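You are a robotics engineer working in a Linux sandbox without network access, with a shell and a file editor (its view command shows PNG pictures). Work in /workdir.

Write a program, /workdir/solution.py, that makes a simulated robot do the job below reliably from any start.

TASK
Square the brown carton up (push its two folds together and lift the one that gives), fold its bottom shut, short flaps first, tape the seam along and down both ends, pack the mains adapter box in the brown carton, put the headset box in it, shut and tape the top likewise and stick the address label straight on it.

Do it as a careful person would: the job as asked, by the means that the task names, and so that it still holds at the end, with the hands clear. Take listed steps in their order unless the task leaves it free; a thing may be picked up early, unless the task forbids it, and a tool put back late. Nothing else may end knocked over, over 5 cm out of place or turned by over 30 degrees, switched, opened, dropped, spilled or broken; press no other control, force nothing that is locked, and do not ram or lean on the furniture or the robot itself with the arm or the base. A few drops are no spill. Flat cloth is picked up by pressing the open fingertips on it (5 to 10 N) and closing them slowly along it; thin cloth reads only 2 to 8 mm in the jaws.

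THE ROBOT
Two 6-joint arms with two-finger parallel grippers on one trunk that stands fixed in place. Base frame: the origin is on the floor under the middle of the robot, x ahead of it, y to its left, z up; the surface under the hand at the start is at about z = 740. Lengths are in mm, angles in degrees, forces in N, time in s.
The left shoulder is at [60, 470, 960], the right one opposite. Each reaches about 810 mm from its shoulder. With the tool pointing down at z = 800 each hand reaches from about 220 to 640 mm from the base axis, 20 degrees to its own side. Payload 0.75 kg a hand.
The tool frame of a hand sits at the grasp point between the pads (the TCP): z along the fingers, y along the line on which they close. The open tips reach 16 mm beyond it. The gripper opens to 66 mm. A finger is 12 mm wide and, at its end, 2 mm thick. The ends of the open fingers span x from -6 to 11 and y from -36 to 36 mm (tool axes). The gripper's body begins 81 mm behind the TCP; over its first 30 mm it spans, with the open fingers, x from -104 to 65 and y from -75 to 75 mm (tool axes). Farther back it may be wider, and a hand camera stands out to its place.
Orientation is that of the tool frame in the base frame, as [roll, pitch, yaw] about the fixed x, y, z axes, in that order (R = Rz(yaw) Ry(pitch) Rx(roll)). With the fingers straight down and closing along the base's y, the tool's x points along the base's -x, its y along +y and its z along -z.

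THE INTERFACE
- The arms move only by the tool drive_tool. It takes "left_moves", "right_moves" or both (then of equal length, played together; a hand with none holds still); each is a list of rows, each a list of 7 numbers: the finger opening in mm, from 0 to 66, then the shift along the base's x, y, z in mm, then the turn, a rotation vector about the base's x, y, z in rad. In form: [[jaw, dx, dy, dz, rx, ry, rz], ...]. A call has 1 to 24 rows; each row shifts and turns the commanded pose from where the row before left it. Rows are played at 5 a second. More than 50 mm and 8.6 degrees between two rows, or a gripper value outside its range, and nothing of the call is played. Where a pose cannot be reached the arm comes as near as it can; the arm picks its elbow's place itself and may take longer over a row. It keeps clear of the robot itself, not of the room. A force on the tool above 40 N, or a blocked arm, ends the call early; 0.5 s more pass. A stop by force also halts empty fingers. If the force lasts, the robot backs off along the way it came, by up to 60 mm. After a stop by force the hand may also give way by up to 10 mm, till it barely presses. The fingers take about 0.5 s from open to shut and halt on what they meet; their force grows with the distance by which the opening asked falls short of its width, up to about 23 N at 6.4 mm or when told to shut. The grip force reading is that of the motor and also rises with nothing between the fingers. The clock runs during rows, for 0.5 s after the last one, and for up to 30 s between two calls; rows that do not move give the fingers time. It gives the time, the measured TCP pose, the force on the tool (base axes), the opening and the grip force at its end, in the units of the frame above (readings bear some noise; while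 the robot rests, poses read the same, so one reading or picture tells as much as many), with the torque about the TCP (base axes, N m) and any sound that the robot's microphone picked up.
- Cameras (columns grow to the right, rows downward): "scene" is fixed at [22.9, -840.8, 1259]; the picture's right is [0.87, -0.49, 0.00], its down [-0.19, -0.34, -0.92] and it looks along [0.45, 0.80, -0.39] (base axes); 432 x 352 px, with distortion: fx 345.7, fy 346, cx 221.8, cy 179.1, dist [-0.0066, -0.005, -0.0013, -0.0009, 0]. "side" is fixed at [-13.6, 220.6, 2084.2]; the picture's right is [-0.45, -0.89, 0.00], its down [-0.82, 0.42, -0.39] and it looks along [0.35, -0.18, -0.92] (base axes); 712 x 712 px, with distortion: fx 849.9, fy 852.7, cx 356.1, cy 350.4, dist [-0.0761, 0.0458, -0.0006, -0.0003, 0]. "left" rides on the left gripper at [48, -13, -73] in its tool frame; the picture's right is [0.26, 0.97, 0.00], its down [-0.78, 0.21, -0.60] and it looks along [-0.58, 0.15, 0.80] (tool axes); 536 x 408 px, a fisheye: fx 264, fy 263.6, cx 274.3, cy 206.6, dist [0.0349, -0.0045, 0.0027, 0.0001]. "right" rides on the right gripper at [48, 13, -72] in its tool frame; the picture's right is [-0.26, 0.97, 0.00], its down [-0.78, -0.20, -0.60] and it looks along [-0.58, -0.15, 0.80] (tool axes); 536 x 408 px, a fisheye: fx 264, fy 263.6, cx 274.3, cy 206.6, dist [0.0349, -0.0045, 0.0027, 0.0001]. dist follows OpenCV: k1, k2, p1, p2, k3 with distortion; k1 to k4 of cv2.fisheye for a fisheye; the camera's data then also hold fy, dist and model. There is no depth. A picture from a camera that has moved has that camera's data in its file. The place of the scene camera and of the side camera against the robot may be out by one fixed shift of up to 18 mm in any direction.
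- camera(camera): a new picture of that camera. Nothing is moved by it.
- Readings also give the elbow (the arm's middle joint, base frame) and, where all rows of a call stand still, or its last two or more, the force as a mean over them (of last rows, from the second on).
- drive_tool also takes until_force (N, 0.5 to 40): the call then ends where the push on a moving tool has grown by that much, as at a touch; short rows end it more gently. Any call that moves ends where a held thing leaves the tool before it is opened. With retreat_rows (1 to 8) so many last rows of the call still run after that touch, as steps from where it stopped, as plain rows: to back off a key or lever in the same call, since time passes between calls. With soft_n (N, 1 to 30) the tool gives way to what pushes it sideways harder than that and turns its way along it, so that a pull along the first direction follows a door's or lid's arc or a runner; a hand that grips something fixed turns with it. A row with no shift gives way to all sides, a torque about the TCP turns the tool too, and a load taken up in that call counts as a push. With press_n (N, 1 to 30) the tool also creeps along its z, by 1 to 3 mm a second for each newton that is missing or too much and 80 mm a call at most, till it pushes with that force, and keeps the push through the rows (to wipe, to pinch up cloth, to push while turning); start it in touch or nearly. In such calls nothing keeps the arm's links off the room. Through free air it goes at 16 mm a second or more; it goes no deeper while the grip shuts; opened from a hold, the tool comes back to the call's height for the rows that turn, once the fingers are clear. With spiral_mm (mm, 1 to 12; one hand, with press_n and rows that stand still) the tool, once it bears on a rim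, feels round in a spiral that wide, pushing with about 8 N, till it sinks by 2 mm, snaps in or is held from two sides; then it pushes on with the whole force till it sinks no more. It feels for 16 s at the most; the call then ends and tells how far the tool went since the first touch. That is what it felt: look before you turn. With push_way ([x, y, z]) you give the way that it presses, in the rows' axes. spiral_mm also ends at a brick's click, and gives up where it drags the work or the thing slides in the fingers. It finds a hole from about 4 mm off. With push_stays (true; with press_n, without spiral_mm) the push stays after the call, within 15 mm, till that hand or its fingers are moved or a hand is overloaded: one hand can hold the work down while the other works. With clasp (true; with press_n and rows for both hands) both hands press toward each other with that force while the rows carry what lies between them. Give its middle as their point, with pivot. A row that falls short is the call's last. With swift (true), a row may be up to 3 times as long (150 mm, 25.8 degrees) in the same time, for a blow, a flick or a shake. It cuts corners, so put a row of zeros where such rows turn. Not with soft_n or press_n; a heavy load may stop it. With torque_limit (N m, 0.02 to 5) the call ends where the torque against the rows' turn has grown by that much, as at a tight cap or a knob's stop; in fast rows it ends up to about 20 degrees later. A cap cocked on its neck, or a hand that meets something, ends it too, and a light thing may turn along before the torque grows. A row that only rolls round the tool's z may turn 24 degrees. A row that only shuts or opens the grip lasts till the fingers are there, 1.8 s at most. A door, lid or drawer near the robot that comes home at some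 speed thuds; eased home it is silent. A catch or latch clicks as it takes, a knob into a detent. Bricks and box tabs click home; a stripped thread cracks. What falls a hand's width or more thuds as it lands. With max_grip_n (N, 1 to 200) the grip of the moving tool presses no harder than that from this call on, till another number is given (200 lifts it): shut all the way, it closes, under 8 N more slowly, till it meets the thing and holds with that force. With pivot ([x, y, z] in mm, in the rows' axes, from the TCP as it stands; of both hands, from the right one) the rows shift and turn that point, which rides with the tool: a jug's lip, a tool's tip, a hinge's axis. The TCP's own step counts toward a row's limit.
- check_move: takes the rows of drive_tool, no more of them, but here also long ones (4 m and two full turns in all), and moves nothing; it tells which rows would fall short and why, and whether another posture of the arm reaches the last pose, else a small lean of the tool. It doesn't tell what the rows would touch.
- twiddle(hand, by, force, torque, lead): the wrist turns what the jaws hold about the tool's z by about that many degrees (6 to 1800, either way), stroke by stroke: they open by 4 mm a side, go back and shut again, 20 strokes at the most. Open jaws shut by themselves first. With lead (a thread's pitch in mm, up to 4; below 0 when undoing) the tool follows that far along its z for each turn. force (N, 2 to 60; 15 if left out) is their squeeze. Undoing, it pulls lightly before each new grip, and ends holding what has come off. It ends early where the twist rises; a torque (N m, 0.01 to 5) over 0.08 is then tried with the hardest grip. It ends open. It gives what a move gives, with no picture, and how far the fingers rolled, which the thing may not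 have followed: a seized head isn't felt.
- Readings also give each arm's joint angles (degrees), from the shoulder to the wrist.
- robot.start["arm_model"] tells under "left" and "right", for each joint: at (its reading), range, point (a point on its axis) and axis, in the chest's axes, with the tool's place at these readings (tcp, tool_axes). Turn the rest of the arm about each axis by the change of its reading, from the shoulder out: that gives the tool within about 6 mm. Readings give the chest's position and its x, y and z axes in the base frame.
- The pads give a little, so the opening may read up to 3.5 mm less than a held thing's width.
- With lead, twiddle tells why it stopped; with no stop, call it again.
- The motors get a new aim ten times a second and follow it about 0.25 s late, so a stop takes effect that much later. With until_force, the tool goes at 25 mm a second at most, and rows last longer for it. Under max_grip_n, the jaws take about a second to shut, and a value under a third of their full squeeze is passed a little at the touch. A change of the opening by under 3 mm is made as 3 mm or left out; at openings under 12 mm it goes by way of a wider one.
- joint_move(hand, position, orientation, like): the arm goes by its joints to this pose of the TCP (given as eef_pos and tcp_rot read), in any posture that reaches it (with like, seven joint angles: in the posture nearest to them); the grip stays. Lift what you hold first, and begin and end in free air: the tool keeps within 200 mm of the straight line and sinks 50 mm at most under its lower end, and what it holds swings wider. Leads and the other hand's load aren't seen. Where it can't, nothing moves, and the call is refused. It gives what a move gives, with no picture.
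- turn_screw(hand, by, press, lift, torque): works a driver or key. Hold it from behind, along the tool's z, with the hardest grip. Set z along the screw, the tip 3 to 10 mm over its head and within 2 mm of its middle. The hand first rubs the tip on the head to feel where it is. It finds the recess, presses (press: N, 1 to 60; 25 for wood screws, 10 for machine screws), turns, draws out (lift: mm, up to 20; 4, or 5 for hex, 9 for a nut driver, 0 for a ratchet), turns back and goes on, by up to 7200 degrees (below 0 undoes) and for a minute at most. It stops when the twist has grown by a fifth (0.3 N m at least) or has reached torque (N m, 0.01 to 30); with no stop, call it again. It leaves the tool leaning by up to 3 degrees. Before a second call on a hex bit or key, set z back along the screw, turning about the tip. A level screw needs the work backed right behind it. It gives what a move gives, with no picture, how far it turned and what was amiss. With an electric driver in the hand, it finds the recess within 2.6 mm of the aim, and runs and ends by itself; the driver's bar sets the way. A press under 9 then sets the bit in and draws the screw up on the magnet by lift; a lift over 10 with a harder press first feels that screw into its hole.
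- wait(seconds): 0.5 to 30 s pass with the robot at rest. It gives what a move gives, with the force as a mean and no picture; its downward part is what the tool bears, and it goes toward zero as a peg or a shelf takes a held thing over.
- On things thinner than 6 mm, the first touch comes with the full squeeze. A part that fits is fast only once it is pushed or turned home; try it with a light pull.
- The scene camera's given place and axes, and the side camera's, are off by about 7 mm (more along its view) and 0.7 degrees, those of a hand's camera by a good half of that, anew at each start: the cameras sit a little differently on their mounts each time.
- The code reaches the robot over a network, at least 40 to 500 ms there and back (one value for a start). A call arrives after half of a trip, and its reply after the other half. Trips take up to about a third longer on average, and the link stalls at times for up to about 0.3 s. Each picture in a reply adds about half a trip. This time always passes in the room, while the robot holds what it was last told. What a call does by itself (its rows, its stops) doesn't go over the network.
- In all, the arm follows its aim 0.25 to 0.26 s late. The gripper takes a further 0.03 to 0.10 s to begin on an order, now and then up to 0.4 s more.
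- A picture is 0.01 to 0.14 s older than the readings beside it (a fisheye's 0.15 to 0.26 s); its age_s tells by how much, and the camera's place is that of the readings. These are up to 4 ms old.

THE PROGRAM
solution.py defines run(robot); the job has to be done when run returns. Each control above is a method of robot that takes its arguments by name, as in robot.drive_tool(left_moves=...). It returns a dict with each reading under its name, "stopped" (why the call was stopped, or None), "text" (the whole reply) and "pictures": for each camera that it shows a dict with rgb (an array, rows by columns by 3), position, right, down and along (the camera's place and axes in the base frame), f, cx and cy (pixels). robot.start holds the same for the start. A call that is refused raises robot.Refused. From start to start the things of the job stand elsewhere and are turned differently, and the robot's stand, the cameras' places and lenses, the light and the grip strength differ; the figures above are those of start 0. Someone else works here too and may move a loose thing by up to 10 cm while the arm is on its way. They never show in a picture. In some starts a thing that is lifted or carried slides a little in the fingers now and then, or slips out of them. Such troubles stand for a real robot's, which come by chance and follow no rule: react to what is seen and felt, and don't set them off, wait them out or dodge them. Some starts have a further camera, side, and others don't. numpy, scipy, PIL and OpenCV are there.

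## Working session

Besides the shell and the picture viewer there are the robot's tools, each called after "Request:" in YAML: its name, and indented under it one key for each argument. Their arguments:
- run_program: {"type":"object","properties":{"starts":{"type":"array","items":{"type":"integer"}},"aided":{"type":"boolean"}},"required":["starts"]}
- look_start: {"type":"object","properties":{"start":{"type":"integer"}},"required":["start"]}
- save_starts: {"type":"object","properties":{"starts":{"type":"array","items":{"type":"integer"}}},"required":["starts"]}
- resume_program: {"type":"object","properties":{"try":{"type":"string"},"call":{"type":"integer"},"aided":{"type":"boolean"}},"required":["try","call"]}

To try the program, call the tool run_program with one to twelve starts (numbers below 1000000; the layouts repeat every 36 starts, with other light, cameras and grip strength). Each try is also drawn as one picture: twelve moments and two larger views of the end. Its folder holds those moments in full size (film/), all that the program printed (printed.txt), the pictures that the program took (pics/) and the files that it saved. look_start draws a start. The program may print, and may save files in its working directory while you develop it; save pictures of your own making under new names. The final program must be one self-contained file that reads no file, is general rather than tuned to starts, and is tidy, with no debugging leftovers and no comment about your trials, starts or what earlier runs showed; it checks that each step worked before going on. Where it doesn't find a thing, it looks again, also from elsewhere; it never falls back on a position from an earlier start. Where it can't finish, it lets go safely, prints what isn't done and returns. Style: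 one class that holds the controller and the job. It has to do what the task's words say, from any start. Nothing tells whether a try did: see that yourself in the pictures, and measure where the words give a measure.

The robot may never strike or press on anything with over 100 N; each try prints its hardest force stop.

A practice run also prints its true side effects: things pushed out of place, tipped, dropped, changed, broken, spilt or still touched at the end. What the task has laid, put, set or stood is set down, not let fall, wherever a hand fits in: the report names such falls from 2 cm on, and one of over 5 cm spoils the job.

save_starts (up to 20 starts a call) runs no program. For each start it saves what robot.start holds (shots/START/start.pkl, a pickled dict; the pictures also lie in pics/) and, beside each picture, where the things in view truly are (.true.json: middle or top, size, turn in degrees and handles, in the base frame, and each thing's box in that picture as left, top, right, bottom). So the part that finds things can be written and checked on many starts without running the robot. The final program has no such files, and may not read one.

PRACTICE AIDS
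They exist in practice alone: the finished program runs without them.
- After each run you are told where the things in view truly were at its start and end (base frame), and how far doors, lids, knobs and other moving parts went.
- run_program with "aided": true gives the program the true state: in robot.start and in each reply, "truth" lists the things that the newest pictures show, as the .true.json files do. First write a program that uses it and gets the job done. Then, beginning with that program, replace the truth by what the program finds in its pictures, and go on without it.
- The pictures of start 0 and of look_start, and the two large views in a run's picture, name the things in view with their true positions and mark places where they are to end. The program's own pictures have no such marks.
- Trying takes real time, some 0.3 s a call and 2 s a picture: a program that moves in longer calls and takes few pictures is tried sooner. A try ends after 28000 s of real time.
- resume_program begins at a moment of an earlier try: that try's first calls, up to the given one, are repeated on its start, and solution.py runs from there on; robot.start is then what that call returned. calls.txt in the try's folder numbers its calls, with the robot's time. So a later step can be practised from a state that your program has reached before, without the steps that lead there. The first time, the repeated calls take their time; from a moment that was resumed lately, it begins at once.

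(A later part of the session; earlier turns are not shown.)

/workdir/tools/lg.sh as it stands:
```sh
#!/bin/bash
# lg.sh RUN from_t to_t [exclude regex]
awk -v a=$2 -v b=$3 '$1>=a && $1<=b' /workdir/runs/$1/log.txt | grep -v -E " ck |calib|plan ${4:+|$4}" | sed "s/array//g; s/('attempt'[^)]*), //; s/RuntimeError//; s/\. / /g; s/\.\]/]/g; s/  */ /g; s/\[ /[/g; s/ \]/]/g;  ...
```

```bash
cd /workdir; for s in 74 103 142; do echo "== $s"; grep -E " tape |FAIL| grip " runs/090_start$s/log.txt | cut -c1-170; done; echo; for s in 107 72 93 95 78 86 140 141 130; do echo "== $s"; grep -E "FAIL" runs/090_start$s/log.txt | cut -c1-250| head -3; done
```

```text
== 74
  32 find tape gun [ 405.6 -626.1   -9.2] err [ 0.  -2.1  0.2] (257, 0.95)
 332 find tape gun [ 407.2 -625.6  -10. ] err [ 1.6 -1.6 -0.7] (88, 0.95)
 357 grip [-42.3 -16.5 -11.6] beta 48.7 y [-0.0, -1.0, 0.0] (66, 0.78)
 458 tape 999999999999999999999 20000000000000000 99999999995100000 bb90 fb90 lb90 rb90 lw92 (200, 0.85)
 458 FAIL shut and tape the bottom RuntimeError('the tape does not run along the seam and down both ends') [('shut_and_tape', 1522), ('expect', 358)] call 259
 472 tape 999999999999999999999 10000000000000000 99999999994000000 bb90 fb90 lb90 rb90 lw92 (194, 0.87)
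 516 find tape gun [ 422.6 -630.1  -10.9] err [-0.  -1.3 -0.6] (86, 0.93)
 519 find tape gun [ 424.  -630.6  -11. ] err [ 1.4 -1.8 -0.6] (88, 0.94)
 544 grip [-43.7 -16.5 -11.2] beta 48.9 y [-0.0, -1.0, 0.01] (66, 0.78)
 643 tape 999999999999999999999 99940000000000000 99999999997100000 bb90 fb90 lb90 rb90 lw92 (203, 0.86)
 643 FAIL shut and tape the bottom RuntimeError('the tape does not run along the seam and down both ends') [('shut_and_tape', 1522), ('expect', 358)] call 371
 657 tape 999999999999999999999 99930000000000000 99999999995100000 bb90 fb90 lb90 rb90 lw92 (200, 0.88)
 701 find tape gun [ 416.9 -629.2  -10.1] err [ 0.3 -0.3  0.2] (89, 0.94)
 726 grip [-46.3 -16.5  -7.1] beta 51.7 y [-0.0, -1.0, 0.0] (70, 0.8)
 828 tape 999999999999999999999 99999999999200000 99999999996100000 bb90 fb90 lb90 rb90 lw92 (200, 0.89)
1087 find tape gun [ 421.9 -630.2  -10.6] err [ 0.3 -0.3 -0.2] (86, 0.92)
1089 find tape gun [ 422.9 -630.7  -10.7] err [ 1.3 -0.9 -0.3] (88, 0.95)
1100 FAIL shut and tape the top RuntimeError('a move was cut short (stopped in row 15 (right hand): the held thing left the tool; the commanded pose is now the measured o
1160 find tape gun [ 434.  -653.7   -4.1] err [ 0.1 -0.  -0.8] (85, 0.9)
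1162 find tape gun [ 435.3 -654.7   -4.3] err [ 1.4 -1.1 -0.9] (89, 0.95)
1188 grip [-50.2 -16.5  -7.9] beta 51.2 y [-0.0, -1.0, 0.01] (75, 0.8)
1290 tape 999999999999999999999 99999994799999998 99999999999999998 bb90 fb90 lb90 rb90 bt90 ft90 lt90 rt90 lw92 (183, 0.82)
== 103
  28 find tape gun [ 542.6 -447.4   32.4] err [2.4 1.  1.1] (62, 0.2)
 294 find tape gun [ 544.4 -447.9   31.7] err [4.3 0.5 0.4] (87, 0.95)
 317 grip [-41.6 -16.5 -12.5] beta 48.1 y [-0.0, -1.0, 0.01] (58, 0.74)
 412 tape 999999999999999999999 99999999999400000 99999999985101000 bb90 fb90 lb90 rb90 lw92 (213, 0.93)
 673 find tape gun [ 549.2 -451.    31.5] err [4.1 0.4 0.2] (87, 0.95)
 698 grip [-43.6 -16.5 -11.8] beta 48.5 y [-0.0, -1.0, 0.01] (56, 0.8)
 794 tape 999999999999999999999 00000002999999999 99999998999998788 bb90 fb90 lb90 rb90 bt90 ft90 lt90 rt90 lw92 (182, 0.84)
 794 FAIL shut and tape the top RuntimeError('the tape does not run along the seam and down both ends') [('shut_and_tape', 1522), ('expect', 358)] call 473
 809 tape 999999999999999999999 10000002999999999 99999999999999988 bb90 fb90 lb90 rb90 bt90 ft90 lt90 rt90 lw92 (180, 0.87)
 850 find tape gun [ 559.7 -444.2   30.7] err [3.6 0.1 0.4] (86, 0.95)
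 852 find tape gun [ 561.1 -443.6   30.7] err [5.  0.7 0.4] (88, 0.95)
 876 grip [-41.5 -16.5  -6.9] beta 51.6 y [-0.0, -1.0, 0.01] (65, 0.8)
 971 tape 999999999999999999999 00000003999999999 99999999999999887 bb90 fb90 lb90 rb90 bt90 ft90 lt90 rt90 lw92 (179, 0.85)
 971 FAIL shut and tape the top RuntimeError('the tape does not run along the seam and down both ends') [('shut_and_tape', 1522), ('expect', 358)] call 585
 986 tape 999999999999999999999 00000002999999999 99999999999999987 bb90 fb90 lb90 rb90 bt90 ft90 lt90 rt90 lw92 (187, 0.86)
1027 find tape gun [ 554.8 -449.3   30.9] err [3.7 0.  0.6] (88, 0.95)
1051 grip [-43.2 -16.5 -11.3] beta 48.7 y [-0.0, -1.0, 0.01] (57, 0.79)
1146 tape 999999999999999999999 10000002999999999 99999899999999999 bb90 fb90 lb90 rb90 bt90 ft90 lt90 rt90 lw92 (175, 0.85)
1146 FAIL shut and tape the top RuntimeError('the tape does not run along the seam and down both ends') [('shut_and_tape', 1522), ('expect', 358)] call 694
1160 tape 999999999999999999999 00000004999999999 99999999999998889 bb90 fb90 lb90 rb90 bt90 ft90 lt90 rt90 lw92 (180, 0.87)
1201 find tape gun [ 554.3 -449.9   31. ] err [ 4.1 -0.5 -0.3] (85, 0.92)
1225 grip [-47.2 -16.5  -8.2] beta 50.5 y [-0.01, -1.0, 0.01] (57, 0.8)
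1320 tape 999999999999999999999 00000002999999999 99999989999999998 bb90 fb90 lb90 rb90 bt90 ft90 lt90 rt90 lw92 (178, 0.86)
1320 FAIL shut and tape the top RuntimeError('the tape does not run along the seam and down both ends') [('shut_and_tape', 1522), ('expect', 358)] call 803
== 142
  28 find tape gun [ 577.7 -588.7   -7.5] err [-0.2 -2.   0.1] (325, 0.95)
 220 FAIL shut and tape the bottom RuntimeError('a move was cut short (stopped in row 11 (right hand): the force on the tool passed its limit at 40 N (the readings are fr
 245 FAIL shut and tape the bottom RuntimeError('a move was cut short (stopped in row 11 (right hand): the force on the tool passed its limit at 40 N (the readings are fr
 270 FAIL shut and tape the bottom RuntimeError('a move was cut short (stopped in row 11 (right hand): the force on the tool passed its limit at 40 N (the readings are fr
 363 find tape gun [ 578.9 -586.6   -8.1] err [ 1.   0.1 -0.5] (86, 0.93)
 387 grip [-41.9 -16.5 -13.1] beta 48.0 y [-0.0, -1.0, 0.01] (76, 0.83)
 483 tape 999999999999999999999 99930000000000000 99999999997100000 bb90 fb90 lb90 rb90 lw92 (217, 0.92)
 483 FAIL shut and tape the bottom RuntimeError('the tape does not run along the seam and down both ends') [('shut_and_tape', 1522), ('expect', 358)] call 309

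== 107
 251 FAIL shut and tape the bottom RuntimeError('a move was cut short (stopped in row 11 (right hand): the force on the tool passed its limit at 40 N (the readings are from after the stop); the commanded pose is now the measured one)') [('shut_and_ta
 277 FAIL shut and tape the bottom RuntimeError('a move was cut short (stopped in row 8 (right hand): the force on the tool passed its limit at 40 N (the readings are from after the stop); the commanded pose is now the measured one)') [('shut_and_tap
 300 FAIL shut and tape the bottom RuntimeError('a move was cut short (stopped in row 11 (right hand): the force on the tool passed its limit at 40 N (the readings are from after the stop); the commanded pose is now the measured one)') [('shut_and_ta
== 72
 192 FAIL shut and tape the bottom RuntimeError('a move was cut short (stopped in row 11 (right hand): the force on the tool passed its limit at 40 N (the readings are from after the stop); the commanded pose is now the measured one)') [('shut_and_ta
 214 FAIL shut and tape the bottom RuntimeError('a move was cut short (stopped in row 11 (right hand): the force on the tool passed its limit at 40 N (the readings are from after the stop); the commanded pose is now the measured one)') [('shut_and_ta
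 236 FAIL shut and tape the bottom RuntimeError('a move was cut short (stopped in row 11 (right hand): the force on the tool passed its limit at 40 N (the readings are from after the stop); the commanded pose is now the measured one)') [('shut_and_ta
== 93
 261 FAIL shut and tape the bottom RuntimeError('a move was cut short (stopped in row 11 (right hand): the force on the tool passed its limit at 40 N (the readings are from after the stop); the commanded pose is now the measured one)') [('shut_and_ta
 288 FAIL shut and tape the bottom RuntimeError('a move was cut short (stopped in row 11 (right hand): the force on the tool passed its limit at 40 N (the readings are from after the stop); the commanded pose is now the measured one)') [('shut_and_ta
 316 FAIL shut and tape the bottom RuntimeError('a move was cut short (stopped in row 11 (right hand): the force on the tool passed its limit at 40 N (the readings are from after the stop); the commanded pose is now the measured one)') [('shut_and_ta
== 95
 214 FAIL open the carton RuntimeError('the walls have not parted') [('open_carton', 1462), ('expect', 358)] call 123
 386 FAIL shut and tape the bottom RuntimeError('a move was cut short (stopped in row 11 (right hand): the force on the tool passed its limit at 40 N (the readings are from after the stop); the commanded pose is now the measured one)') [('shut_and_ta
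 410 FAIL shut and tape the bottom RuntimeError('a move was cut short (stopped in row 10 (right hand): the force on the tool passed its limit at 40 N (the readings are from after the stop); the commanded pose is now the measured one)') [('shut_and_ta
== 78
 260 FAIL open the carton RuntimeError('a move was cut short (stopped in row 6 (right hand): the force on the tool passed its limit at 44 N (the readings are from after the stop); the commanded pose is now the measured one)') [('open_carton', 1460), 
 392 FAIL open the carton RuntimeError('the walls have not parted') [('open_carton', 1462), ('expect', 358)] call 191
 557 FAIL shut and tape the bottom RuntimeError('a move was cut short (stopped in row 10 (right hand): the force on the tool passed its limit at 40 N (the readings are from after the stop); the commanded pose is now the measured one)') [('shut_and_ta
== 86
 332 FAIL shut and tape the bottom RuntimeError('a move was cut short (stopped in row 10 (right hand): the force on the tool passed its limit at 40 N (the readings are from after the stop); the commanded pose is now the measured one)') [('shut_and_ta
 357 FAIL shut and tape the bottom RuntimeError('a move was cut short (stopped in row 10 (right hand): the force on the tool passed its limit at 40 N (the readings are from after the stop); the commanded pose is now the measured one)') [('shut_and_ta
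 384 FAIL shut and tape the bottom RuntimeError('a move was cut short (stopped in row 10 (right hand): the force on the tool passed its limit at 40 N (the readings are from after the stop); the commanded pose is now the measured one)') [('shut_and_ta
== 140
 147 FAIL open the carton RuntimeError('a move was cut short (stopped in row 6 (right hand): the force on the tool passed its limit at 48 N (the readings are from after the stop); the commanded pose is now the measured one)') [('open_carton', 1460), 
 301 FAIL shut and tape the bottom RuntimeError('a move was cut short (stopped in row 11 (right hand): the force on the tool passed its limit at 40 N (the readings are from after the stop); the commanded pose is now the measured one)') [('shut_and_ta
 325 FAIL shut and tape the bottom RuntimeError('a move was cut short (stopped in row 11 (right hand): the force on the tool passed its limit at 40 N (the readings are from after the stop); the commanded pose is now the measured one)') [('shut_and_ta
== 141
  68 FAIL make room RuntimeError('the mains adapter box is not between the fingers') [('clear_the_way', 1447), ('park', 1432), ('take_box', 1272), ('expect', 358)] call 31
 336 FAIL shut and tape the bottom RuntimeError('a move was cut short (stopped in row 11 (right hand): the force on the tool passed its limit at 40 N (the readings are from after the stop); the commanded pose is now the measured one)') [('shut_and_ta
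 370 FAIL shut and tape the bottom RuntimeError('a move was cut short (stopped in row 11 (right hand): the force on the tool passed its limit at 40 N (the readings are from after the stop); the commanded pose is now the measured one)') [('shut_and_ta
== 130
  58 FAIL make room RuntimeError('a move was cut short (stopped in row 6 (left hand): the held thing left the tool; the commanded pose is now the measured one)') [('clear_the_way', 1447), ('park', 1432), ('take_box', 1274), ('move', 299), ('play', 26
 105 FAIL make room RuntimeError('the mains adapter box is not to be seen') [('clear_the_way', 1447), ('park', 1432), ('take_box', 1267), ('close_in', 834), ('look_for', 828)] call 59
 155 FAIL make room RuntimeError('the mains adapter box is not to be seen') [('clear_the_way', 1447), ('park', 1432), ('take_box', 1267), ('close_in', 834), ('look_for', 828)] call 87
```

```bash
cd /workdir; W=230 tools/lg.sh 090_start74 357 460; echo; W=230 tools/lg.sh 090_start103 698 795; echo; W=230 tools/lg.sh 090_start103 380 412
```

```text
 357 grip [-42.3 -16.5 -11.6] beta 48.7 y [-0.0, -1.0, 0.0] (66, 0.78)
 359 L1167 l tip[-55 -5 5] lag[0 2 0] F[-3 1 24] g55.3 | r tip[276 8 65] lag[-3 0 -3] F[-6 -5 -4] g21.8 G[b4 lean5 t94] C[-1 0 0] B lw92 
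 362 L1168 l tip[-55 -5 5] lag[0 2 0] F[-11 1 21] g55.3 | r tip[243 9 64] lag[4 -1 -1] F[-1 -6 -4] g23.8 G[b6 lean4 t95] C[-1 -1 0] B lw92 
 371 L1169 l tip[-55 -7 5] lag[0 4 0] F[0 -1 25] g55.3 | r tip[141 8 200] lag[-1 -1 -2] F[4 8 -1] g22.0 G[b6 lean4 t94] C[-1 -2 0] B lw92 rip, rip
 373 L1170 l tip[-55 -7 4] lag[0 4 0] F[1 -1 23] g55.3 | r tip[133 11 195] lag[-4 -3 -10] F[2 1 16] g22.0 G[b4 lean3 t93] C[-1 -2 0] B ft3 lw92 rip
 375 L1170 l tip[-55 -7 4] lag[0 4 0] F[0 0 24] g55.3 | r tip[130 11 192] lag[-2 -3 1] F[0 -4 2] g22.3 G[b-6 lean0 t90] C[-1 -2 0] B ft3 lw92 rip
 376 L1171 l tip[-55 -7 4] lag[0 4 0] F[1 -2 23] g55.3 | r tip[133 11 191] lag[2 -4 2] F[-3 -3 4] g22.3 G[b-5 lean0 t90] C[-1 -2 0] B ft3 lw92 
 379 L1172 l tip[-55 -7 4] lag[0 4 0] F[1 -1 23] g55.3 | r tip[75 7 194] lag[-6 1 0] F[3 4 9] g22.0 G[b-11 lean-1 t89] C[-1 -2 0] B ft3 lw92 rip
 381 L1173 l tip[-69 31 58] lag[-1 -1 2] F[8 -4 -1] g55.4 G[b-11 lean-1 t89] C[-1 -2 0] B lw92 
 384 L1174 l tip[-30 55 49] lag[0 -2 1] F[-10 0 -2] g0.0 G[b-10 lean-0 t90] C[-1 -2 0] B lw92 
 387 L1175 l tip[-31 53 2] lag[1 0 4] F[-4 0 17] g0.0 G[b-12 lean-1 t90] C[-1 -2 0] B lw92 rip
 393 L1177 l tip[-31 54 2] lag[1 -1 4] F[-4 0 17] g0.0 | r tip[-100 12 193] lag[-6 -4 1] F[5 -4 5] g22.0 G[b-11 lean-2 t88] C[-1 -2 0] B lw92 rip, rip, rip
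 402 L1178 l tip[-31 54 2] lag[1 -1 4] F[-3 0 17] g0.0 | r tip[-266 8 116] lag[-1 0 -2] F[13 -10 -6] g21.8 G[b-14 lean-2 t88] C[-1 -2 0] B lw92 rip
 406 L1179 l tip[11 10 2] lag[1 2 4] F[-8 1 19] g0.0 G[b-15 lean-2 t89] C[-1 -1 0] B lw92 
 409 L1181 l tip[12 11 3] lag[0 1 3] F[6 0 20] g0.0 | r tip[-246 9 117] lag[-7 -1 -2] F[3 -6 -5] g24.7 G[b-46 lean-12 t92] C[-1 -1 0] B lw92 
 412 L1182 l tip[11 10 2] lag[1 2 4] F[4 0 20] g0.0 | r tip[-244 9 43] lag[-9 -1 1] F[-5 0 -1] g25.0 G[b-55 lean-14 t92] C[-1 -1 0] B lw92 snap
 418 L1183 l tip[11 11 2] lag[1 1 4] F[-5 0 18] g0.0 | r tip[-196 8 224] lag[0 -1 -4] F[-2 0 -8] g22.5 G[b3 lean3 t93] C[-1 -1 0] B lw92 
 420 L1184 l tip[13 14 28] lag[-1 -2 0] F[0 0 -5] g0.0 G[b3 lean4 t94] C[0 0 0] B lw92 
 422 L1185 l tip[-71 188 81] lag[1 -4 2] F[10 2 0] g0.0 G[b3 lean4 t94] C[0 0 0] B lw92 
 424 L1186 l tip[-72 188 81] lag[1 -3 2] F[9 3 0] g0.0 | r tip[-80 10 293] lag[-1 -2 -3] F[-2 2 -9] g22.3 G[b5 lean4 t94] C[0 0 0] B lw92 
 424 tape_motion [337 -106.8 -45.3] z866 tilt 90 B lw92 
 434 L1128 r tip[463 -304 72] lag[0 1 -1] F[0 0 -3] g22.0 
 436 L1129 r tip[465 -302 -27] lag[-2 0 -2] F[1 1 -1] g22.0 
 443 L1130 r tip[411 -344 -163] lag[-7 0 -4] F[2 0 1] g22.0 
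 445 L1132 r tip[405 -346 -169] lag[-1 1 2] F[1 0 1] g49.9 
 447 L1133 r tip[406 -346 -9] lag[-2 1 1] F[0 -1 -4] g49.9 
 458 tape 999999999999999999999 20000000000000000 99999999995100000 B lw92 (200, 0.85)
 458 FAIL shut and tape the bottom ('the tape does not run along the seam and down both ends') [('shut_and_tape', 1522), ('expect', 358)] call 259
 458 fail [337 -106.8 -45.3] z866 tilt 90 B lw92 

 698 grip [-43.6 -16.5 -11.8] beta 48.5 y [-0.0, -1.0, 0.01] (56, 0.8)
 700 L1167 l tip[-60 -12 5] lag[4 -1 0] F[2 -1 14] g55.9 | r tip[277 6 67] lag[-3 2 -3] F[-13 -13 -4] g21.9 G[b4 lean5 t94] C[-1 -2 0] B bt90 ft90 lt90 rt90 lw92 
 702 L1168 l tip[-59 -13 6] lag[3 0 -1] F[-12 3 17] g55.7 | r tip[244 7 62] lag[4 1 2] F[-5 -12 -3] g23.8 G[b5 lean4 t94] C[-1 -2 0] B bt90 ft90 lt90 rt90 lw92 rip
 712 L1169 l tip[-59 -13 5] lag[2 0 0] F[-2 0 20] g55.5 | r tip[141 7 202] lag[-1 0 -3] F[7 12 -2] g21.9 G[b6 lean5 t95] C[-1 -2 0] B bt90 ft90 lt90 rt90 lw92 rip, snap, rip, rip
 714 L1170 l tip[-59 -13 5] lag[2 0 0] F[-1 0 18] g55.5 | r tip[135 10 193] lag[-7 -3 -6] F[4 3 16] g22.2 G[b3 lean3 t94] C[-1 -2 0] B bt90 ft90 lt90 rt90 lw92 rip
 715 L1170 l tip[-59 -13 5] lag[2 0 0] F[-2 1 19] g55.5 | r tip[131 7 193] lag[-2 1 0] F[0 -2 1] g22.2 G[b1 lean3 t94] C[-1 -2 0] B bt90 ft90 lt90 rt90 lw92 rip
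 716 L1171 l tip[-59 -13 5] lag[2 0 0] F[-1 1 18] g55.5 | r tip[136 10 191] lag[-2 -2 2] F[-3 -5 6] g22.6 G[b2 lean3 t93] C[-1 -2 0] B bt90 ft90 lt90 rt90 lw92 
 719 L1172 l tip[-59 -13 5] lag[2 0 0] F[-2 1 20] g55.5 | r tip[75 5 193] lag[-6 3 1] F[4 6 6] g22.4 G[b-12 lean0 t91] C[-1 -2 0] B bt90 ft90 lt90 rt90 lw92 rip
 722 L1173 l tip[-68 33 57] lag[-2 -3 3] F[9 -2 -2] g55.7 G[b-11 lean1 t91] C[-1 -2 0] B bt90 ft90 lt90 rt90 lw92 
 725 L1174 l tip[-28 56 50] lag[-2 -3 0] F[-13 -1 1] g0.0 G[b-9 lean1 t91] C[-1 -2 0] B bt90 ft90 lt90 rt90 lw92 
 728 L1175 l tip[-29 55 4] lag[-1 -2 2] F[-5 0 17] g0.0 G[b-11 lean1 t91] C[-1 -2 0] B bt90 ft90 lt90 rt90 lw92 
 733 L1177 l tip[-30 55 3] lag[0 -2 3] F[-4 0 17] g0.0 | r tip[-99 9 190] lag[-7 -1 3] F[4 -6 6] g21.9 G[b-9 lean-1 t90] C[-1 -2 0] B bt90 ft90 lt90 rt90 lw92 rip, rip, rip
 742 L1178 l tip[-30 55 3] lag[0 -2 3] F[-4 1 16] g0.0 | r tip[-267 5 116] lag[-1 2 -3] F[8 -10 -3] g21.9 G[b-10 lean0 t90] C[-1 -2 0] B bt90 ft90 lt90 rt90 lw92 rip
 746 L1179 l tip[12 12 4] lag[0 0 2] F[-6 1 20] g0.0 G[b-9 lean0 t90] C[-1 -2 0] B bt90 ft90 lt90 rt90 lw92 
 749 L1181 l tip[12 12 4] lag[0 0 2] F[-9 1 19] g0.0 | r tip[-246 8 115] lag[-9 0 -1] F[1 -7 -3] g25.3 G[b-31 lean-6 t95] C[-1 -2 0] B bt90 ft90 lt90 rt90 lw92 
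 752 L1182 l tip[12 12 4] lag[0 0 2] F[-7 1 20] g0.0 | r tip[-239 8 54] lag[-8 0 1] F[-7 1 -1] g25.5 G[b-35 lean-8 t94] C[-1 -2 0] B bt90 ft90 lt90 rt90 lw92 
 757 L1183 l tip[12 12 3] lag[0 0 3] F[4 1 16] g0.0 | r tip[-193 9 223] lag[-3 -1 -4] F[-1 1 -9] g23.6 G[b-18 lean-3 t90] C[-1 -2 0] B bt90 ft90 lt90 rt90 lw92 snap
 759 L1184 l tip[12 12 27] lag[0 0 1] F[19 1 -3] g0.0 G[b-18 lean-3 t90] C[-1 -2 0] B bt90 ft90 lt90 rt90 lw92 
 761 L1185 l tip[-59 192 86] lag[1 -2 -3] F[15 6 -1] g0.0 G[b-16 lean-2 t90] C[-1 -2 0] B bt90 ft90 lt90 rt90 lw92 
 763 L1186 l tip[-60 192 85] lag[2 -2 -2] F[14 5 -1] g0.0 | r tip[-75 8 293] lag[-5 0 -4] F[0 0 -9] g22.8 G[b2 lean4 t95] C[-1 -2 0] B bt90 ft90 lt90 rt90 lw92 
 763 tape_motion [455.8 -90.8 -41.7] z792 tilt 90 B bt90 ft90 lt90 rt90 lw92 
 771 L1128 r tip[333 -178 148] lag[-3 1 -4] F[-11 -9 -8] g21.9 
 773 L1129 r tip[333 -178 48] lag[-4 2 -3] F[2 1 0] g21.9 
 780 L1130 r tip[315 -243 -87] lag[-7 -3 -6] F[2 2 1] g21.9 
 782 L1132 r tip[310 -247 -95] lag[-2 0 2] F[1 2 2] g49.8 
 784 L1133 r tip[312 -249 65] lag[-4 2 1] F[0 -1 -4] g49.8 
 794 tape 999999999999999999999 00000002999999999 99999998999998788 B bt90 ft90 lt90 rt90 lw92 (182, 0.84)
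 794 FAIL shut and tape the top ('the tape does not run along the seam and down both ends') [('shut_and_tape', 1522), ('expect', 358)] call 473
 794 fail [455.8 -90.8 -41.7] z792 tilt 90 B bt90 ft90 lt90 rt90 lw92 

 380 L1185 l tip[-85 181 81] lag[1 -3 2] F[-2 -1 -3] g0.0 G[b9 lean6 t95] C[0 -3 -1] B lw92 
 381 L1186 l tip[-85 181 84] lag[1 -3 -1] F[-3 -2 -3] g0.0 | r tip[-77 8 286] lag[-3 0 -5] F[0 1 -9] g22.6 G[b10 lean6 t95] C[0 -3 -1] B lw92 
 381 tape_motion [457.4 -107.8 -50.7] z866 tilt 90 B lw92 
 389 L1128 r tip[343 -118 71] lag[-4 1 0] F[-3 -3 -3] g22.2 
 391 L1129 r tip[343 -117 -25] lag[-4 0 -4] F[1 0 -1] g22.2 
 398 L1130 r tip[335 -185 -161] lag[-7 -4 -6] F[0 3 1] g22.0 
 400 L1132 r tip[329 -191 -169] lag[-1 2 2] F[2 2 2] g50.0 
 402 L1133 r tip[331 -191 -9] lag[-3 2 2] F[-1 0 -3] g50.0 
 412 tape 999999999999999999999 99999999999400000 99999999985101000 B lw92 (213, 0.93)
```

```bash
cd /workdir; diff <(sed -n '/def roller/,/turning over/p' src/main_089.py) <(sed -n '/def roller/,/turning over/p' src/main.py); grep -h " tape " runs/089_start*/log.txt runs/088_start*/log.txt | grep -v find| cut -c1-75
```

```text
1,2c1,3
<     def roller(self, a, z, pitch, forward=0, down=0, b=6):
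<         """The gun's roller at a point of the seam, pressing along it and down, the gun pitched over it."""
---
>     def roller(self, a, z, pitch, forward=0, down=0):
>         """The gun's roller at a point of the seam, pressing along it and down, the gun pitched over it.
>         It leans a little across the seam, so that the pressure keeps its tail against the hand."""
4c5
<         gun = np.array([nose, cross(nose, self.across), -self.across]).T
---
>         gun = np.array([nose, cross(nose, self.across), -self.across]).T @ rot(Y, 5)
7c8
<         return self.pose(self.at(a, b, z), axes, 0, force, axes.T @ arm)
---
>         return self.pose(self.at(a, 4, z), axes, 0, force, axes.T @ arm)
11c12
<         miss = np.zeros(2)
---
>         miss, unstrained = np.zeros(2), self.gap("right")
21,22c22
<                 miss[axis] -= np.clip(lag, -10, 10)
<                 if abs(lag) < 5:
---
>                 if abs(lag) < 4 or self.gap("right") > unstrained + 1.5:
24c24,25
<             raise RuntimeError("the roller does not meet the carton")
---
>                 miss[axis] -= np.clip(lag, -8, 8) * (repeat < 2)
>             self.expect(abs(lag) < 10, "the roller does not meet the carton")
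31,36c32,37
<         roll((150, -58, 112), step=30)
<         feel(0, (125, -58, 112), (125, -58, 112, -10))
<         roll((124, -2, 112, -10), (124, 12, 110, -3), (124, 32, 105), (94, 32, 98), step=6)
<         feel(1, (94, 17, 96), (94, 16, 96, 0, 10))
<         roll((min(102, 102 + self.lag("right") @ self.along), 16, 97, 0, 10), step=6)
<         feel(1, (50, 15, 85, 0, 10))
---
>         roll((150, -58, 124), step=30)
>         feel(0, (125, -58, 124), (125, -58, 124, -8.5))
>         roll((124, -2, 124, -8.5), (124, 12, 120, -3), (124, 32, 108), (94, 32, 94), step=6)
>         feel(1, (94, 17, 90), (94, 16, 90, 0, 9))
>         roll((min(102, 102 + self.lag("right") @ self.along), 16, 90, 0, 9), step=6)
>         feel(1, (50, 15, 85, 0, 9))
41,42c42,43
<         feel(1, (-30, 15, 68, 0, 10), (-85, 15, 47, 0, 10, 8))
<         roll((-106, 15, 40, 0, 10, 9), (-110, 15, 35, 0, 3, 9), (-138, 16, 30, 0, 0, 9), (-138, -8, 30, 0, 0, 9), step=6)
---
>         feel(1, (-30, 15, 76, 0, 9), (-80, 15, 70, 0, 9))
>         roll((-106, 15, 68, 0, 9), (-110, 15, 66, 0, 3), (-138, 18, 45), (-138, -8, 30), step=6)
45,46c46,47
<         feel(0, (-125, -8, 30, 0, 0, 9), (-125, -8, 30, 10, 0, 9))
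<         roll((-124, low, pitch, 10, 0, 9), step=6)
---
>         feel(0, (-125, -8, 30), (-125, -8, 30, 8.5))
>         roll((-124, low, pitch, 8.5), step=6)
 319 FAIL shut and tape the bottom RuntimeError('the roller does not meet t
 514 tape 999999999999999999999 99999999999300000 99998989986100101 bb90 fb
 862 FAIL shut and tape the top RuntimeError('the roller does not meet the 
1001 FAIL shut and tape the top RuntimeError('the roller does not meet the 
 312 FAIL shut and tape the bottom RuntimeError('the right wrist would whir
 396 FAIL shut and tape the bottom RuntimeError('the roller does not meet t
 520 FAIL shut and tape the bottom RuntimeError('the roller does not meet t
 622 FAIL shut and tape the bottom RuntimeError('the roller does not meet t
 344 FAIL shut and tape the bottom RuntimeError('the roller does not meet t
 524 tape 999999999999999999999 99999999999810000 99999999999500000 bb90 fb
 885 tape 999999999999999999999 99999999999998977 99999999999999889 bb90 fb
 425 tape 999999999999999999999 99999999999300000 99999999999200000 bb90 fb
 792 tape 999999999999999999999 99999999999999988 99999999999999989 bb90 fb
 442 tape 999999999999999999999 99999999999710000 99999999998300000 bb90 fb
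 859 tape 999999999999999999999 99999999877777766 99999999999999999 bb90 fb
 338 FAIL shut and tape the bottom RuntimeError('the roller does not meet t
 468 FAIL shut and tape the bottom RuntimeError('the roller does not meet t
 568 FAIL shut and tape the bottom RuntimeError('the roller does not meet t
 682 FAIL shut and tape the bottom RuntimeError('the roller does not meet t
 362 FAIL shut and tape the bottom RuntimeError('the roller does not meet t
 458 FAIL shut and tape the bottom RuntimeError('a move was cut short (stop
 654 tape 999999999999999999999 99999999999400000 99999999995100000 bb90 fb
 945 FAIL shut and tape the top RuntimeError('the roller does not meet the 
1058 FAIL shut and tape the top RuntimeError('the roller does not meet the 
 900 FAIL shut and tape the bottom RuntimeError('a move was cut short (stop
 973 FAIL shut and tape the bottom RuntimeError('the tape gun is not to be 
 385 tape 999999999999999999999 99999999994000000 99999999998200000 bb90 fb
 735 tape 999999999999999999999 99999999999999999 99999999999998988 bb90 fb
 605 tape 999999999999999999999 99999999999100000 99999999999400000 bb90 fb
 797 FAIL shut and tape the top RuntimeError('a long flap is jammed') [('sh
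1018 tape 999999999999999999999 99999999999999988 99999999999999999 bb90 fb
 386 FAIL shut and tape the bottom RuntimeError('the roller does not meet t
 516 FAIL shut and tape the bottom RuntimeError('the roller does not meet t
 661 FAIL shut and tape the bottom RuntimeError('the roller does not meet t
 792 FAIL shut and tape the bottom RuntimeError('the roller does not meet t
 404 FAIL shut and tape the bottom RuntimeError('the roller does not meet t
 602 tape 001999999999999999999 99999999999400010 99999999996210000 bb90 fb
 602 FAIL shut and tape the bottom RuntimeError('the tape does not cover th
 771 tape 999999999999999999999 99999999999310010 99999999997100011 bb90 fb
 976 FAIL shut and tape the top RuntimeError('a long flap is jammed') [('sh
 412 tape 899999999999999999999 10000000000000000 99999999995100000 bb90 fb
 412 FAIL shut and tape the bottom RuntimeError('the tape does not run down
 438 FAIL shut and tape the bottom RuntimeError('a move was cut short (stop
 564 FAIL shut and tape the bottom RuntimeError('the roller does not meet t
 496 tape 999999999999999999999 99999999999500000 99999999996100000 bb90 fb
 704 FAIL shut and tape the top RuntimeError('a move was cut short (stopped
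 728 FAIL shut and tape the top RuntimeError('a long flap is not between th
 782 FAIL shut and tape the top RuntimeError('a move was cut short (stopped
 416 FAIL shut and tape the bottom RuntimeError('the roller does not meet t
 556 FAIL shut and tape the bottom RuntimeError('the roller does not meet t
 247 FAIL shut and tape the bottom RuntimeError('the carton has moved') [('
 255 FAIL shut and tape the bottom RuntimeError('the carton has moved') [('
 264 FAIL shut and tape the bottom RuntimeError('the carton has moved') [('
 410 FAIL shut and tape the bottom RuntimeError('the roller does not meet t
 577 tape 999999999999999999999 99999999999310000 99999999997300000 bb90 fb
 291 FAIL shut and tape the bottom RuntimeError('the carton has moved') [('
 323 FAIL shut and tape the bottom RuntimeError('a move was cut short (stop
 232 FAIL shut and tape the bottom RuntimeError('the carton has moved') [('
 261 FAIL shut and tape the bottom RuntimeError('the carton has moved') [('
 335 FAIL shut and tape the bottom RuntimeError('the carton has moved') [('
 373 FAIL shut and tape the bottom RuntimeError('the carton has moved') [('
```

```bash
cd /workdir; grep -n "over_short_flaps" src/main_089.py; for s in 107 72 93 74 103; do echo "== $s"; grep -E "L103[5-9]|L1040" runs/090_start$s/log.txt | head -4 | sed 's/  */ /g' | cut -c1-170; done; for r in runs/089_start*; do echo "== $r"; grep -E "g6[0-9]\.[0-9] C" $r/log.txt | grep " r tip\[ *-" | sed 's/  */ /g' | cut -c1-170 | awk 'NR%3==0' | head -3; done
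```

```text
986:        def over_short_flaps(z, jaw, a, back=0):
1017:                self.swing(right=over_short_flaps(110, 64, 52))
1018:                self.move(right=over_short_flaps(50, 64, 60))
1019:                self.move(right=[over_short_flaps(z, 64, a) for z, a in ((25, 59), (0, 55), (-23, 48))], step=8)
1021:                self.move(right=[over_short_flaps(-8, 50, 20, 8), over_short_flaps(5, 50, 10, 80)], step=15)
1022:                self.move(right=over_short_flaps(30, 50, -60, 120))
== 107
 247 L1035 r tip[-24 7 91] lag[-2 0 1] F[-1 -7 -1] g65.9 C[-1 1 1] lb50 rb52 lw87 
 248 L1036 r tip[-36 7 33] lag[ 3 0 -1] F[-1 1 4] g65.5 C[-1 1 1] lb50 rb55 lw87 
 251 L1037 r tip[-39 17 19] lag[0 0 0] F[ 1 -1 -2] g65.9 C[ 6 14 1] fb4 lb50 rb70 lw90 
 270 L1035 r tip[-22 8 91] lag[-3 -1 0] F[-1 -8 -1] g65.9 C[-1 1 1] lb50 rb52 lw88 
== 72
 188 L1035 r tip[-23 7 92] lag[-2 0 0] F[ 0 -8 -1] g66.1 C[-4 -2 1] lb52 rb52 lw88 
 190 L1036 r tip[-36 7 34] lag[ 2 -1 -3] F[-1 2 5] g65.8 C[-4 -2 1] lb52 rb59 lw88 
 192 L1037 r tip[-37 21 31] lag[0 0 0] F[ 1 -2 6] g65.8 C[-1 4 1] fb3 lb52 rb67 ft-3 lw89 
 210 L1035 r tip[-25 5 92] lag[ 0 2 -1] F[ 0 -7 -3] g66.1 C[-2 -1 1] lb52 rb53 lw87 
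== 93
 256 L1035 r tip[-24 6 91] lag[-1 0 1] F[-1 -7 -1] g66.1 C[-4 -1 1] lb52 rb53 lw89 
 258 L1036 r tip[-37 6 32] lag[4 0 0] F[-2 0 4] g65.9 C[-3 -1 1] lb52 rb62 lw89 
 261 L1037 r tip[-37 16 17] lag[0 0 0] F[ 1 -5 6] g61.9 C[1 8 1] fb7 lb59 rb79 bt4 ft-4 lw91 
 283 L1035 r tip[-23 7 91] lag[-2 0 0] F[-1 -7 -1] g65.9 C[-1 -1 1] lb52 rb53 lw88 
== 74
 253 L1035 r tip[-26 6 91] lag[0 0 0] F[-2 -7 -2] g66.1 C[ 0 -4 1] lb51 rb55 lw87 
 255 L1036 r tip[-35 6 31] lag[2 0 0] F[-1 1 4] g65.7 C[ 0 -4 1] lb51 rb62 lw87 
 258 L1037 r tip[-34 9 -25] lag[13 -2 -9] F[-3 3 8] g62.3 C[ 7 -2 2] fb-5 lb102 rb106 lw90 
 261 L1038 l tip[-81 38 38] lag[-3 2 3] F[-2 3 4] g2.7 C[ 6 -4 1] bb44 fb-4 lb103 rb107 lw91 
== 103
 218 L1035 r tip[-25 7 92] lag[ 0 -1 -1] F[-3 -9 -2] g65.9 C[ 1 -1 -1] lb51 rb53 lw87 
 220 L1036 r tip[-36 7 31] lag[ 3 -1 0] F[0 2 3] g65.9 C[ 1 -2 -1] lb51 rb53 lw87 
 223 L1037 r tip[-39 9 -21] lag[ 17 -2 -12] F[-5 5 11] g61.8 C[12 -1 2] fb-8 lb95 rb94 lw92 
 226 L1038 l tip[-80 32 42] lag[-4 8 -1] F[-2 0 5] g3.0 C[11 -2 2] bb44 fb-8 lb96 rb96 lw92 
== runs/089_start103
 219 L1019 r tip[-40 8 -28] lag[ 20 -1 -13] F[-5 3 10] g62.5 C[11 2 2] fb-4 lb106 rb92 lw92 
 725 L1019 r tip[-43 9 -31] lag[ 23 -2 -10] F[-7 -7 9] g64.0 C[5 6 0] bb90 fb90 lb90 rb90 bt-11 lt108 rt99 lw90 
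== runs/089_start107
 246 L1019 r tip[-38 10 -29] lag[ 17 -3 -12] F[-6 4 12] g63.7 C[7 5 2] fb-10 lb106 rb100 lw91 
== runs/089_start130
 222 L1019 r tip[-41 10 -28] lag[ 20 -2 -13] F[-7 4 12] g63.9 C[8 4 2] fb-8 lb106 rb95 lw92 
 711 L1019 r tip[-46 7 -32] lag[25 0 -9] F[-9 2 11] g63.6 C[10 3 2] bb90 fb90 lb90 rb90 bt-11 lt116 rt94 lw92 
== runs/089_start45
 234 L1019 r tip[-40 10 -27] lag[ 20 -2 -14] F[-6 4 12] g64.3 C[8 6 1] fb-8 lb108 rb98 lw92 
 602 L1019 r tip[-46 7 -28] lag[ 25 0 -12] F[-8 3 11] g64.1 C[8 7 1] bb90 fb90 lb90 rb90 bt-13 lt112 rt94 lw88 
== runs/089_start49
 225 L1019 r tip[-37 10 -31] lag[ 17 -3 -10] F[-5 2 11] g62.6 C[3 2 3] fb-7 lb106 rb101 lw92 
 640 L1019 r tip[-42 10 -31] lag[ 21 -3 -10] F[-8 3 9] g63.6 C[4 2 1] bb90 fb90 lb90 rb90 bt-10 lt109 rt100 lw92 
== runs/089_start72
 202 L1019 r tip[-38 9 -27] lag[ 17 -2 -14] F[-6 4 13] g64.1 C[5 4 2] fb-11 lb103 rb100 lw92 
== runs/089_start74
 255 L1019 r tip[-36 9 -30] lag[ 15 -2 -11] F[-5 -1 12] g64.1 C[10 1 4] lb109 rb100 lw92 
 839 L1019 r tip[-42 10 -30] lag[ 22 -2 -11] F[-6 2 10] g63.5 C[4 3 2] bb90 fb90 lb90 rb90 bt-11 lt109 rt101 lw92 
== runs/089_start78
 738 L1019 r tip[-35 11 -31] lag[ 15 -4 -10] F[-5 1 12] g62.4 C[4 4 1] fb-6 lb106 rb104 lw91 
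== runs/089_start84
 203 L1019 r tip[-35 8 -31] lag[ 15 -1 -10] F[-5 2 10] g62.7 C[5 4 1] fb-6 lb104 rb103 lw91 
 554 L1019 r tip[-43 8 -31] lag[ 23 0 -10] F[-7 3 9] g64.2 C[6 6 1] bb90 fb90 lb90 rb90 bt-10 lt108 rt98 lw91 
== runs/089_start86
 410 L1019 r tip[-36 6 -28] lag[ 16 1 -13] F[-6 2 11] g64.5 C[8 4 2] fb-10 lb104 rb101 lw92 
 794 L1019 r tip[-41 7 -32] lag[21 0 -9] F[-9 4 8] g63.6 C[9 6 1] bb90 fb90 lb90 rb90 bt-13 lt111 rt101 lw92 
 823 L1019 r tip[-35 13 -32] lag[14 -6 -9] F[-8 -8 14] g62.0 C[9 4 1] bb90 fb90 lb90 rb90 bt-11 lt109 rt104 lw92 
== runs/089_start93
 256 L1019 r tip[-36 10 -31] lag[ 15 -2 -10] F[-5 4 12] g64.3 C[3 3 2] fb-9 lb106 rb107 lw92 
== runs/089_start95
 303 L1019 r tip[-37 9 -30] lag[ 17 -2 -11] F[-6 4 11] g64.3 C[4 2 2] fb-9 lb106 rb105 lw91 
 974 L1019 r tip[-44 8 -31] lag[23 -1 -9] F[-10 1 9] g63.7 C[6 5 1] bb90 fb90 lb90 rb90 bt-14 ft-4 lt112 rt99 lw87 
```

```bash
cd /workdir; ls runs/090_start107 | tr '\n' ' ' | cut -c1-1500; cat tools/hold.py | head -60; cat /tmp/hs.py
```

```text
calls.txt ck_0.pkl ck_1.pkl ck_2.pkl ck_3.pkl ck_4.pkl ck_5.pkl film film.png log.txt pics printed.txt s032_take_box_scene.jpg s044_take_box_scene.jpg s057_drag_motion_scene.jpg s078_push_folds_scene.jpg s091_stand_motion_scene.jpg s123_L1033.jpg s127_L1033.jpg s129_L1035.jpg s131_L1036.jpg s133_L1037.jpg s134_fail_scene.jpg s135_fail_side.jpg s144_L1033.jpg s148_L1033.jpg s150_L1035.jpg s152_L1036.jpg s154_L1037.jpg s156_L1038.jpg s157_fail_scene.jpg s158_fail_side.jpg s167_L1033.jpg s171_L1033.jpg s173_L1035.jpg s175_L1036.jpg s177_L1037.jpg s178_fail_scene.jpg s179_fail_side.jpg s188_L1033.jpg s192_L1033.jpg s194_L1035.jpg s196_L1036.jpg s198_L1037.jpg s199_fail_scene.jpg s200_fail_side.jpg solution.py start.pkl v001.pkl v002.pkl v003.pkl v004.pkl v005.pkl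 v006.pkl v007.pkl v008.pkl v009.pkl v010.pkl v011.pkl v012.pkl v013.pkl v014.pkl v015.pkl v016.pkl v017.pkl v018.pkl v019.pkl v020.pkl v021.pkl v022.pkl v023.pkl v024.pkl v025.pkl v026.pkl v027.pkl v028.pkl v029.pkl v030.pkl v031.pkl v032.pkl v033.pkl v034.pkl v035.pkl v036.pkl v037.pkl v038.pkl v039.pkl v040.pkl v041.pkl v042.pkl 
"""right hand holding the short flaps: clearances (carton frame: along=X, across=Y)"""
import sys; sys.path.insert(0,'/workdir/src')
from main import *
def box(lo,hi,step=4):
    g=np.stack(np.meshgrid(*[np.linspace(a,b,max(2,int((b-a)/step)+1)) for a,b in zip(lo,hi)],indexing='ij'),-1).reshape(-1,3)
    return g[((g==lo)|(g==hi)).any(1)]
def finger(sg):
    return np.array([(x,sg*y,z) for z,x0,x1,t in[(z,-1-(16-z)*.4,11+(16-z)*.2,2+(16-z)*.31) for z in np.arange(16,-50,-2)]+[(z,-32,22,24) for z in(-52,-58,-66,-74,-80)] for x in np.linspace(x0,x1,7) for y in(0,t/2,t)])
def parts(h,jaw):
    y=13*SIDE[h]
    P={'rail':box((-36,-75,-111),(22,75,-81)),'housing':np.vstack([vec(-82,0,-104.6)+box((-22,-22,-18),(22,22,12))@rot(Y,25).T,box((-70,-15,-135),(-30,15,-108))]),'fisheye':box((38,y-13,-98),(65,y+13,-70)),'wrist':box((-28,-28,-225),(28,28,-111),8)}
    P['f+']=finger(1)+Y*jaw/2; P['f-']=finger(-1)-Y*jaw/2; return P
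def flap(side,f): return np.array([(a,side*(75-r*sin(f)),3+r*cos(f)) for a in range(-110,111,4) for r in range(0,76,5)])
def short(P,side):
    a,b,z=P.T; u=110-side*a; m=(np.hypot(u,z)<74)&(abs(b)<72); return np.degrees(np.arctan2(u[m],z[m])).max() if m.any() else 0
def left(f,tilt):
    ax=rot(X,min(f+4,58))@frame(lean(X,tilt),-X); pt=vec(-84,75-52*sin(f)+2*cos(f),3+52*cos(f)+2*sin(f))
    return pt-ax@(TIP+2*Y)+np.vstack(list(parts('left',3).values()))@ax.T
def test(tip,roll,tilt,yaw=-4,jaw=64,lt=28):
    ax=rot(Z,yaw)@rot(X,roll)@frame(lean(-X,tilt),-Y); W={k:vec(*tip)+(v-TIP)@ax.T for k,v in parts('right',jaw).items()}; A=np.vstack(list(W.values())); T=KDTree(A)
    far=[min((KDTree(v).query(flap(1,f))[0].min().round(),k[:4]) for k,v in W.items()) for f in (0,14,28,42)]
    return 'L%.0f R%.0f'%(short(A,-1),short(A,1)),' '.join('%d%s'%x for x in far),'near %.0f'%T.query(flap(-1,0))[0].min(),'hh',[int(T.query(left(f,lt))[0].min()) for f in(14,28,42)]
if __name__=='__main__':
    for tip in((-47,2,-32),(-43,5,-31),(-43,5,-24)):
        for roll in (16,22,28): print(tip,roll,*test(tip,roll,34))
import sys; sys.path.insert(0,'/workdir/tools')
from hold import *
PR=parts('right',64); A0=np.vstack([v[::2] for v in PR.values()])-TIP
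FAR=KDTree(np.vstack([flap(1,f) for f in range(0,43,6)])); LH={lt:KDTree(np.vstack([left(f,lt)[::2] for f in(14,28,42)])) for lt in (28,42)}
def near(A):
    a,b,z=A.T; u=b+73; m=(np.hypot(u,z-3)<75)&(abs(a)<110); return np.degrees(np.arctan2(u[m],z[m]-3)).min() if m.any() else 20
res=[]
def one(a,b,z,roll,tilt,yaw):
    ax=rot(Z,yaw)@rot(X,roll)@frame(lean(-X,tilt),-Y); A=vec(a,b,z)+A0@ax.T
    L,R=short(A,-1),short(A,1)
    q=lambda T:min(40,T.query(A,distance_upper_bound=40)[0].min())
    far,n,hh,h2=q(FAR),near(A),q(LH[28]),q(LH[42])
    return (min(far,n/2+15,hh-8,L-85,R-83),b,z,roll,tilt,yaw,L,R,far,n,hh,h2)
for o in itertools.product((0,8,16,24,32),(-18,-22,-26),(16,22,28,34),(28,34,40),(-30,-17,-4,10)): res.append(one(-42,*o))
print('score b z roll tilt yaw L R far near hh28 hh42')
for r in [one(-42,6,-31,16,34,-4)]+sorted(res,reverse=True)[:14]: print(*np.round(r).astype(int))
```

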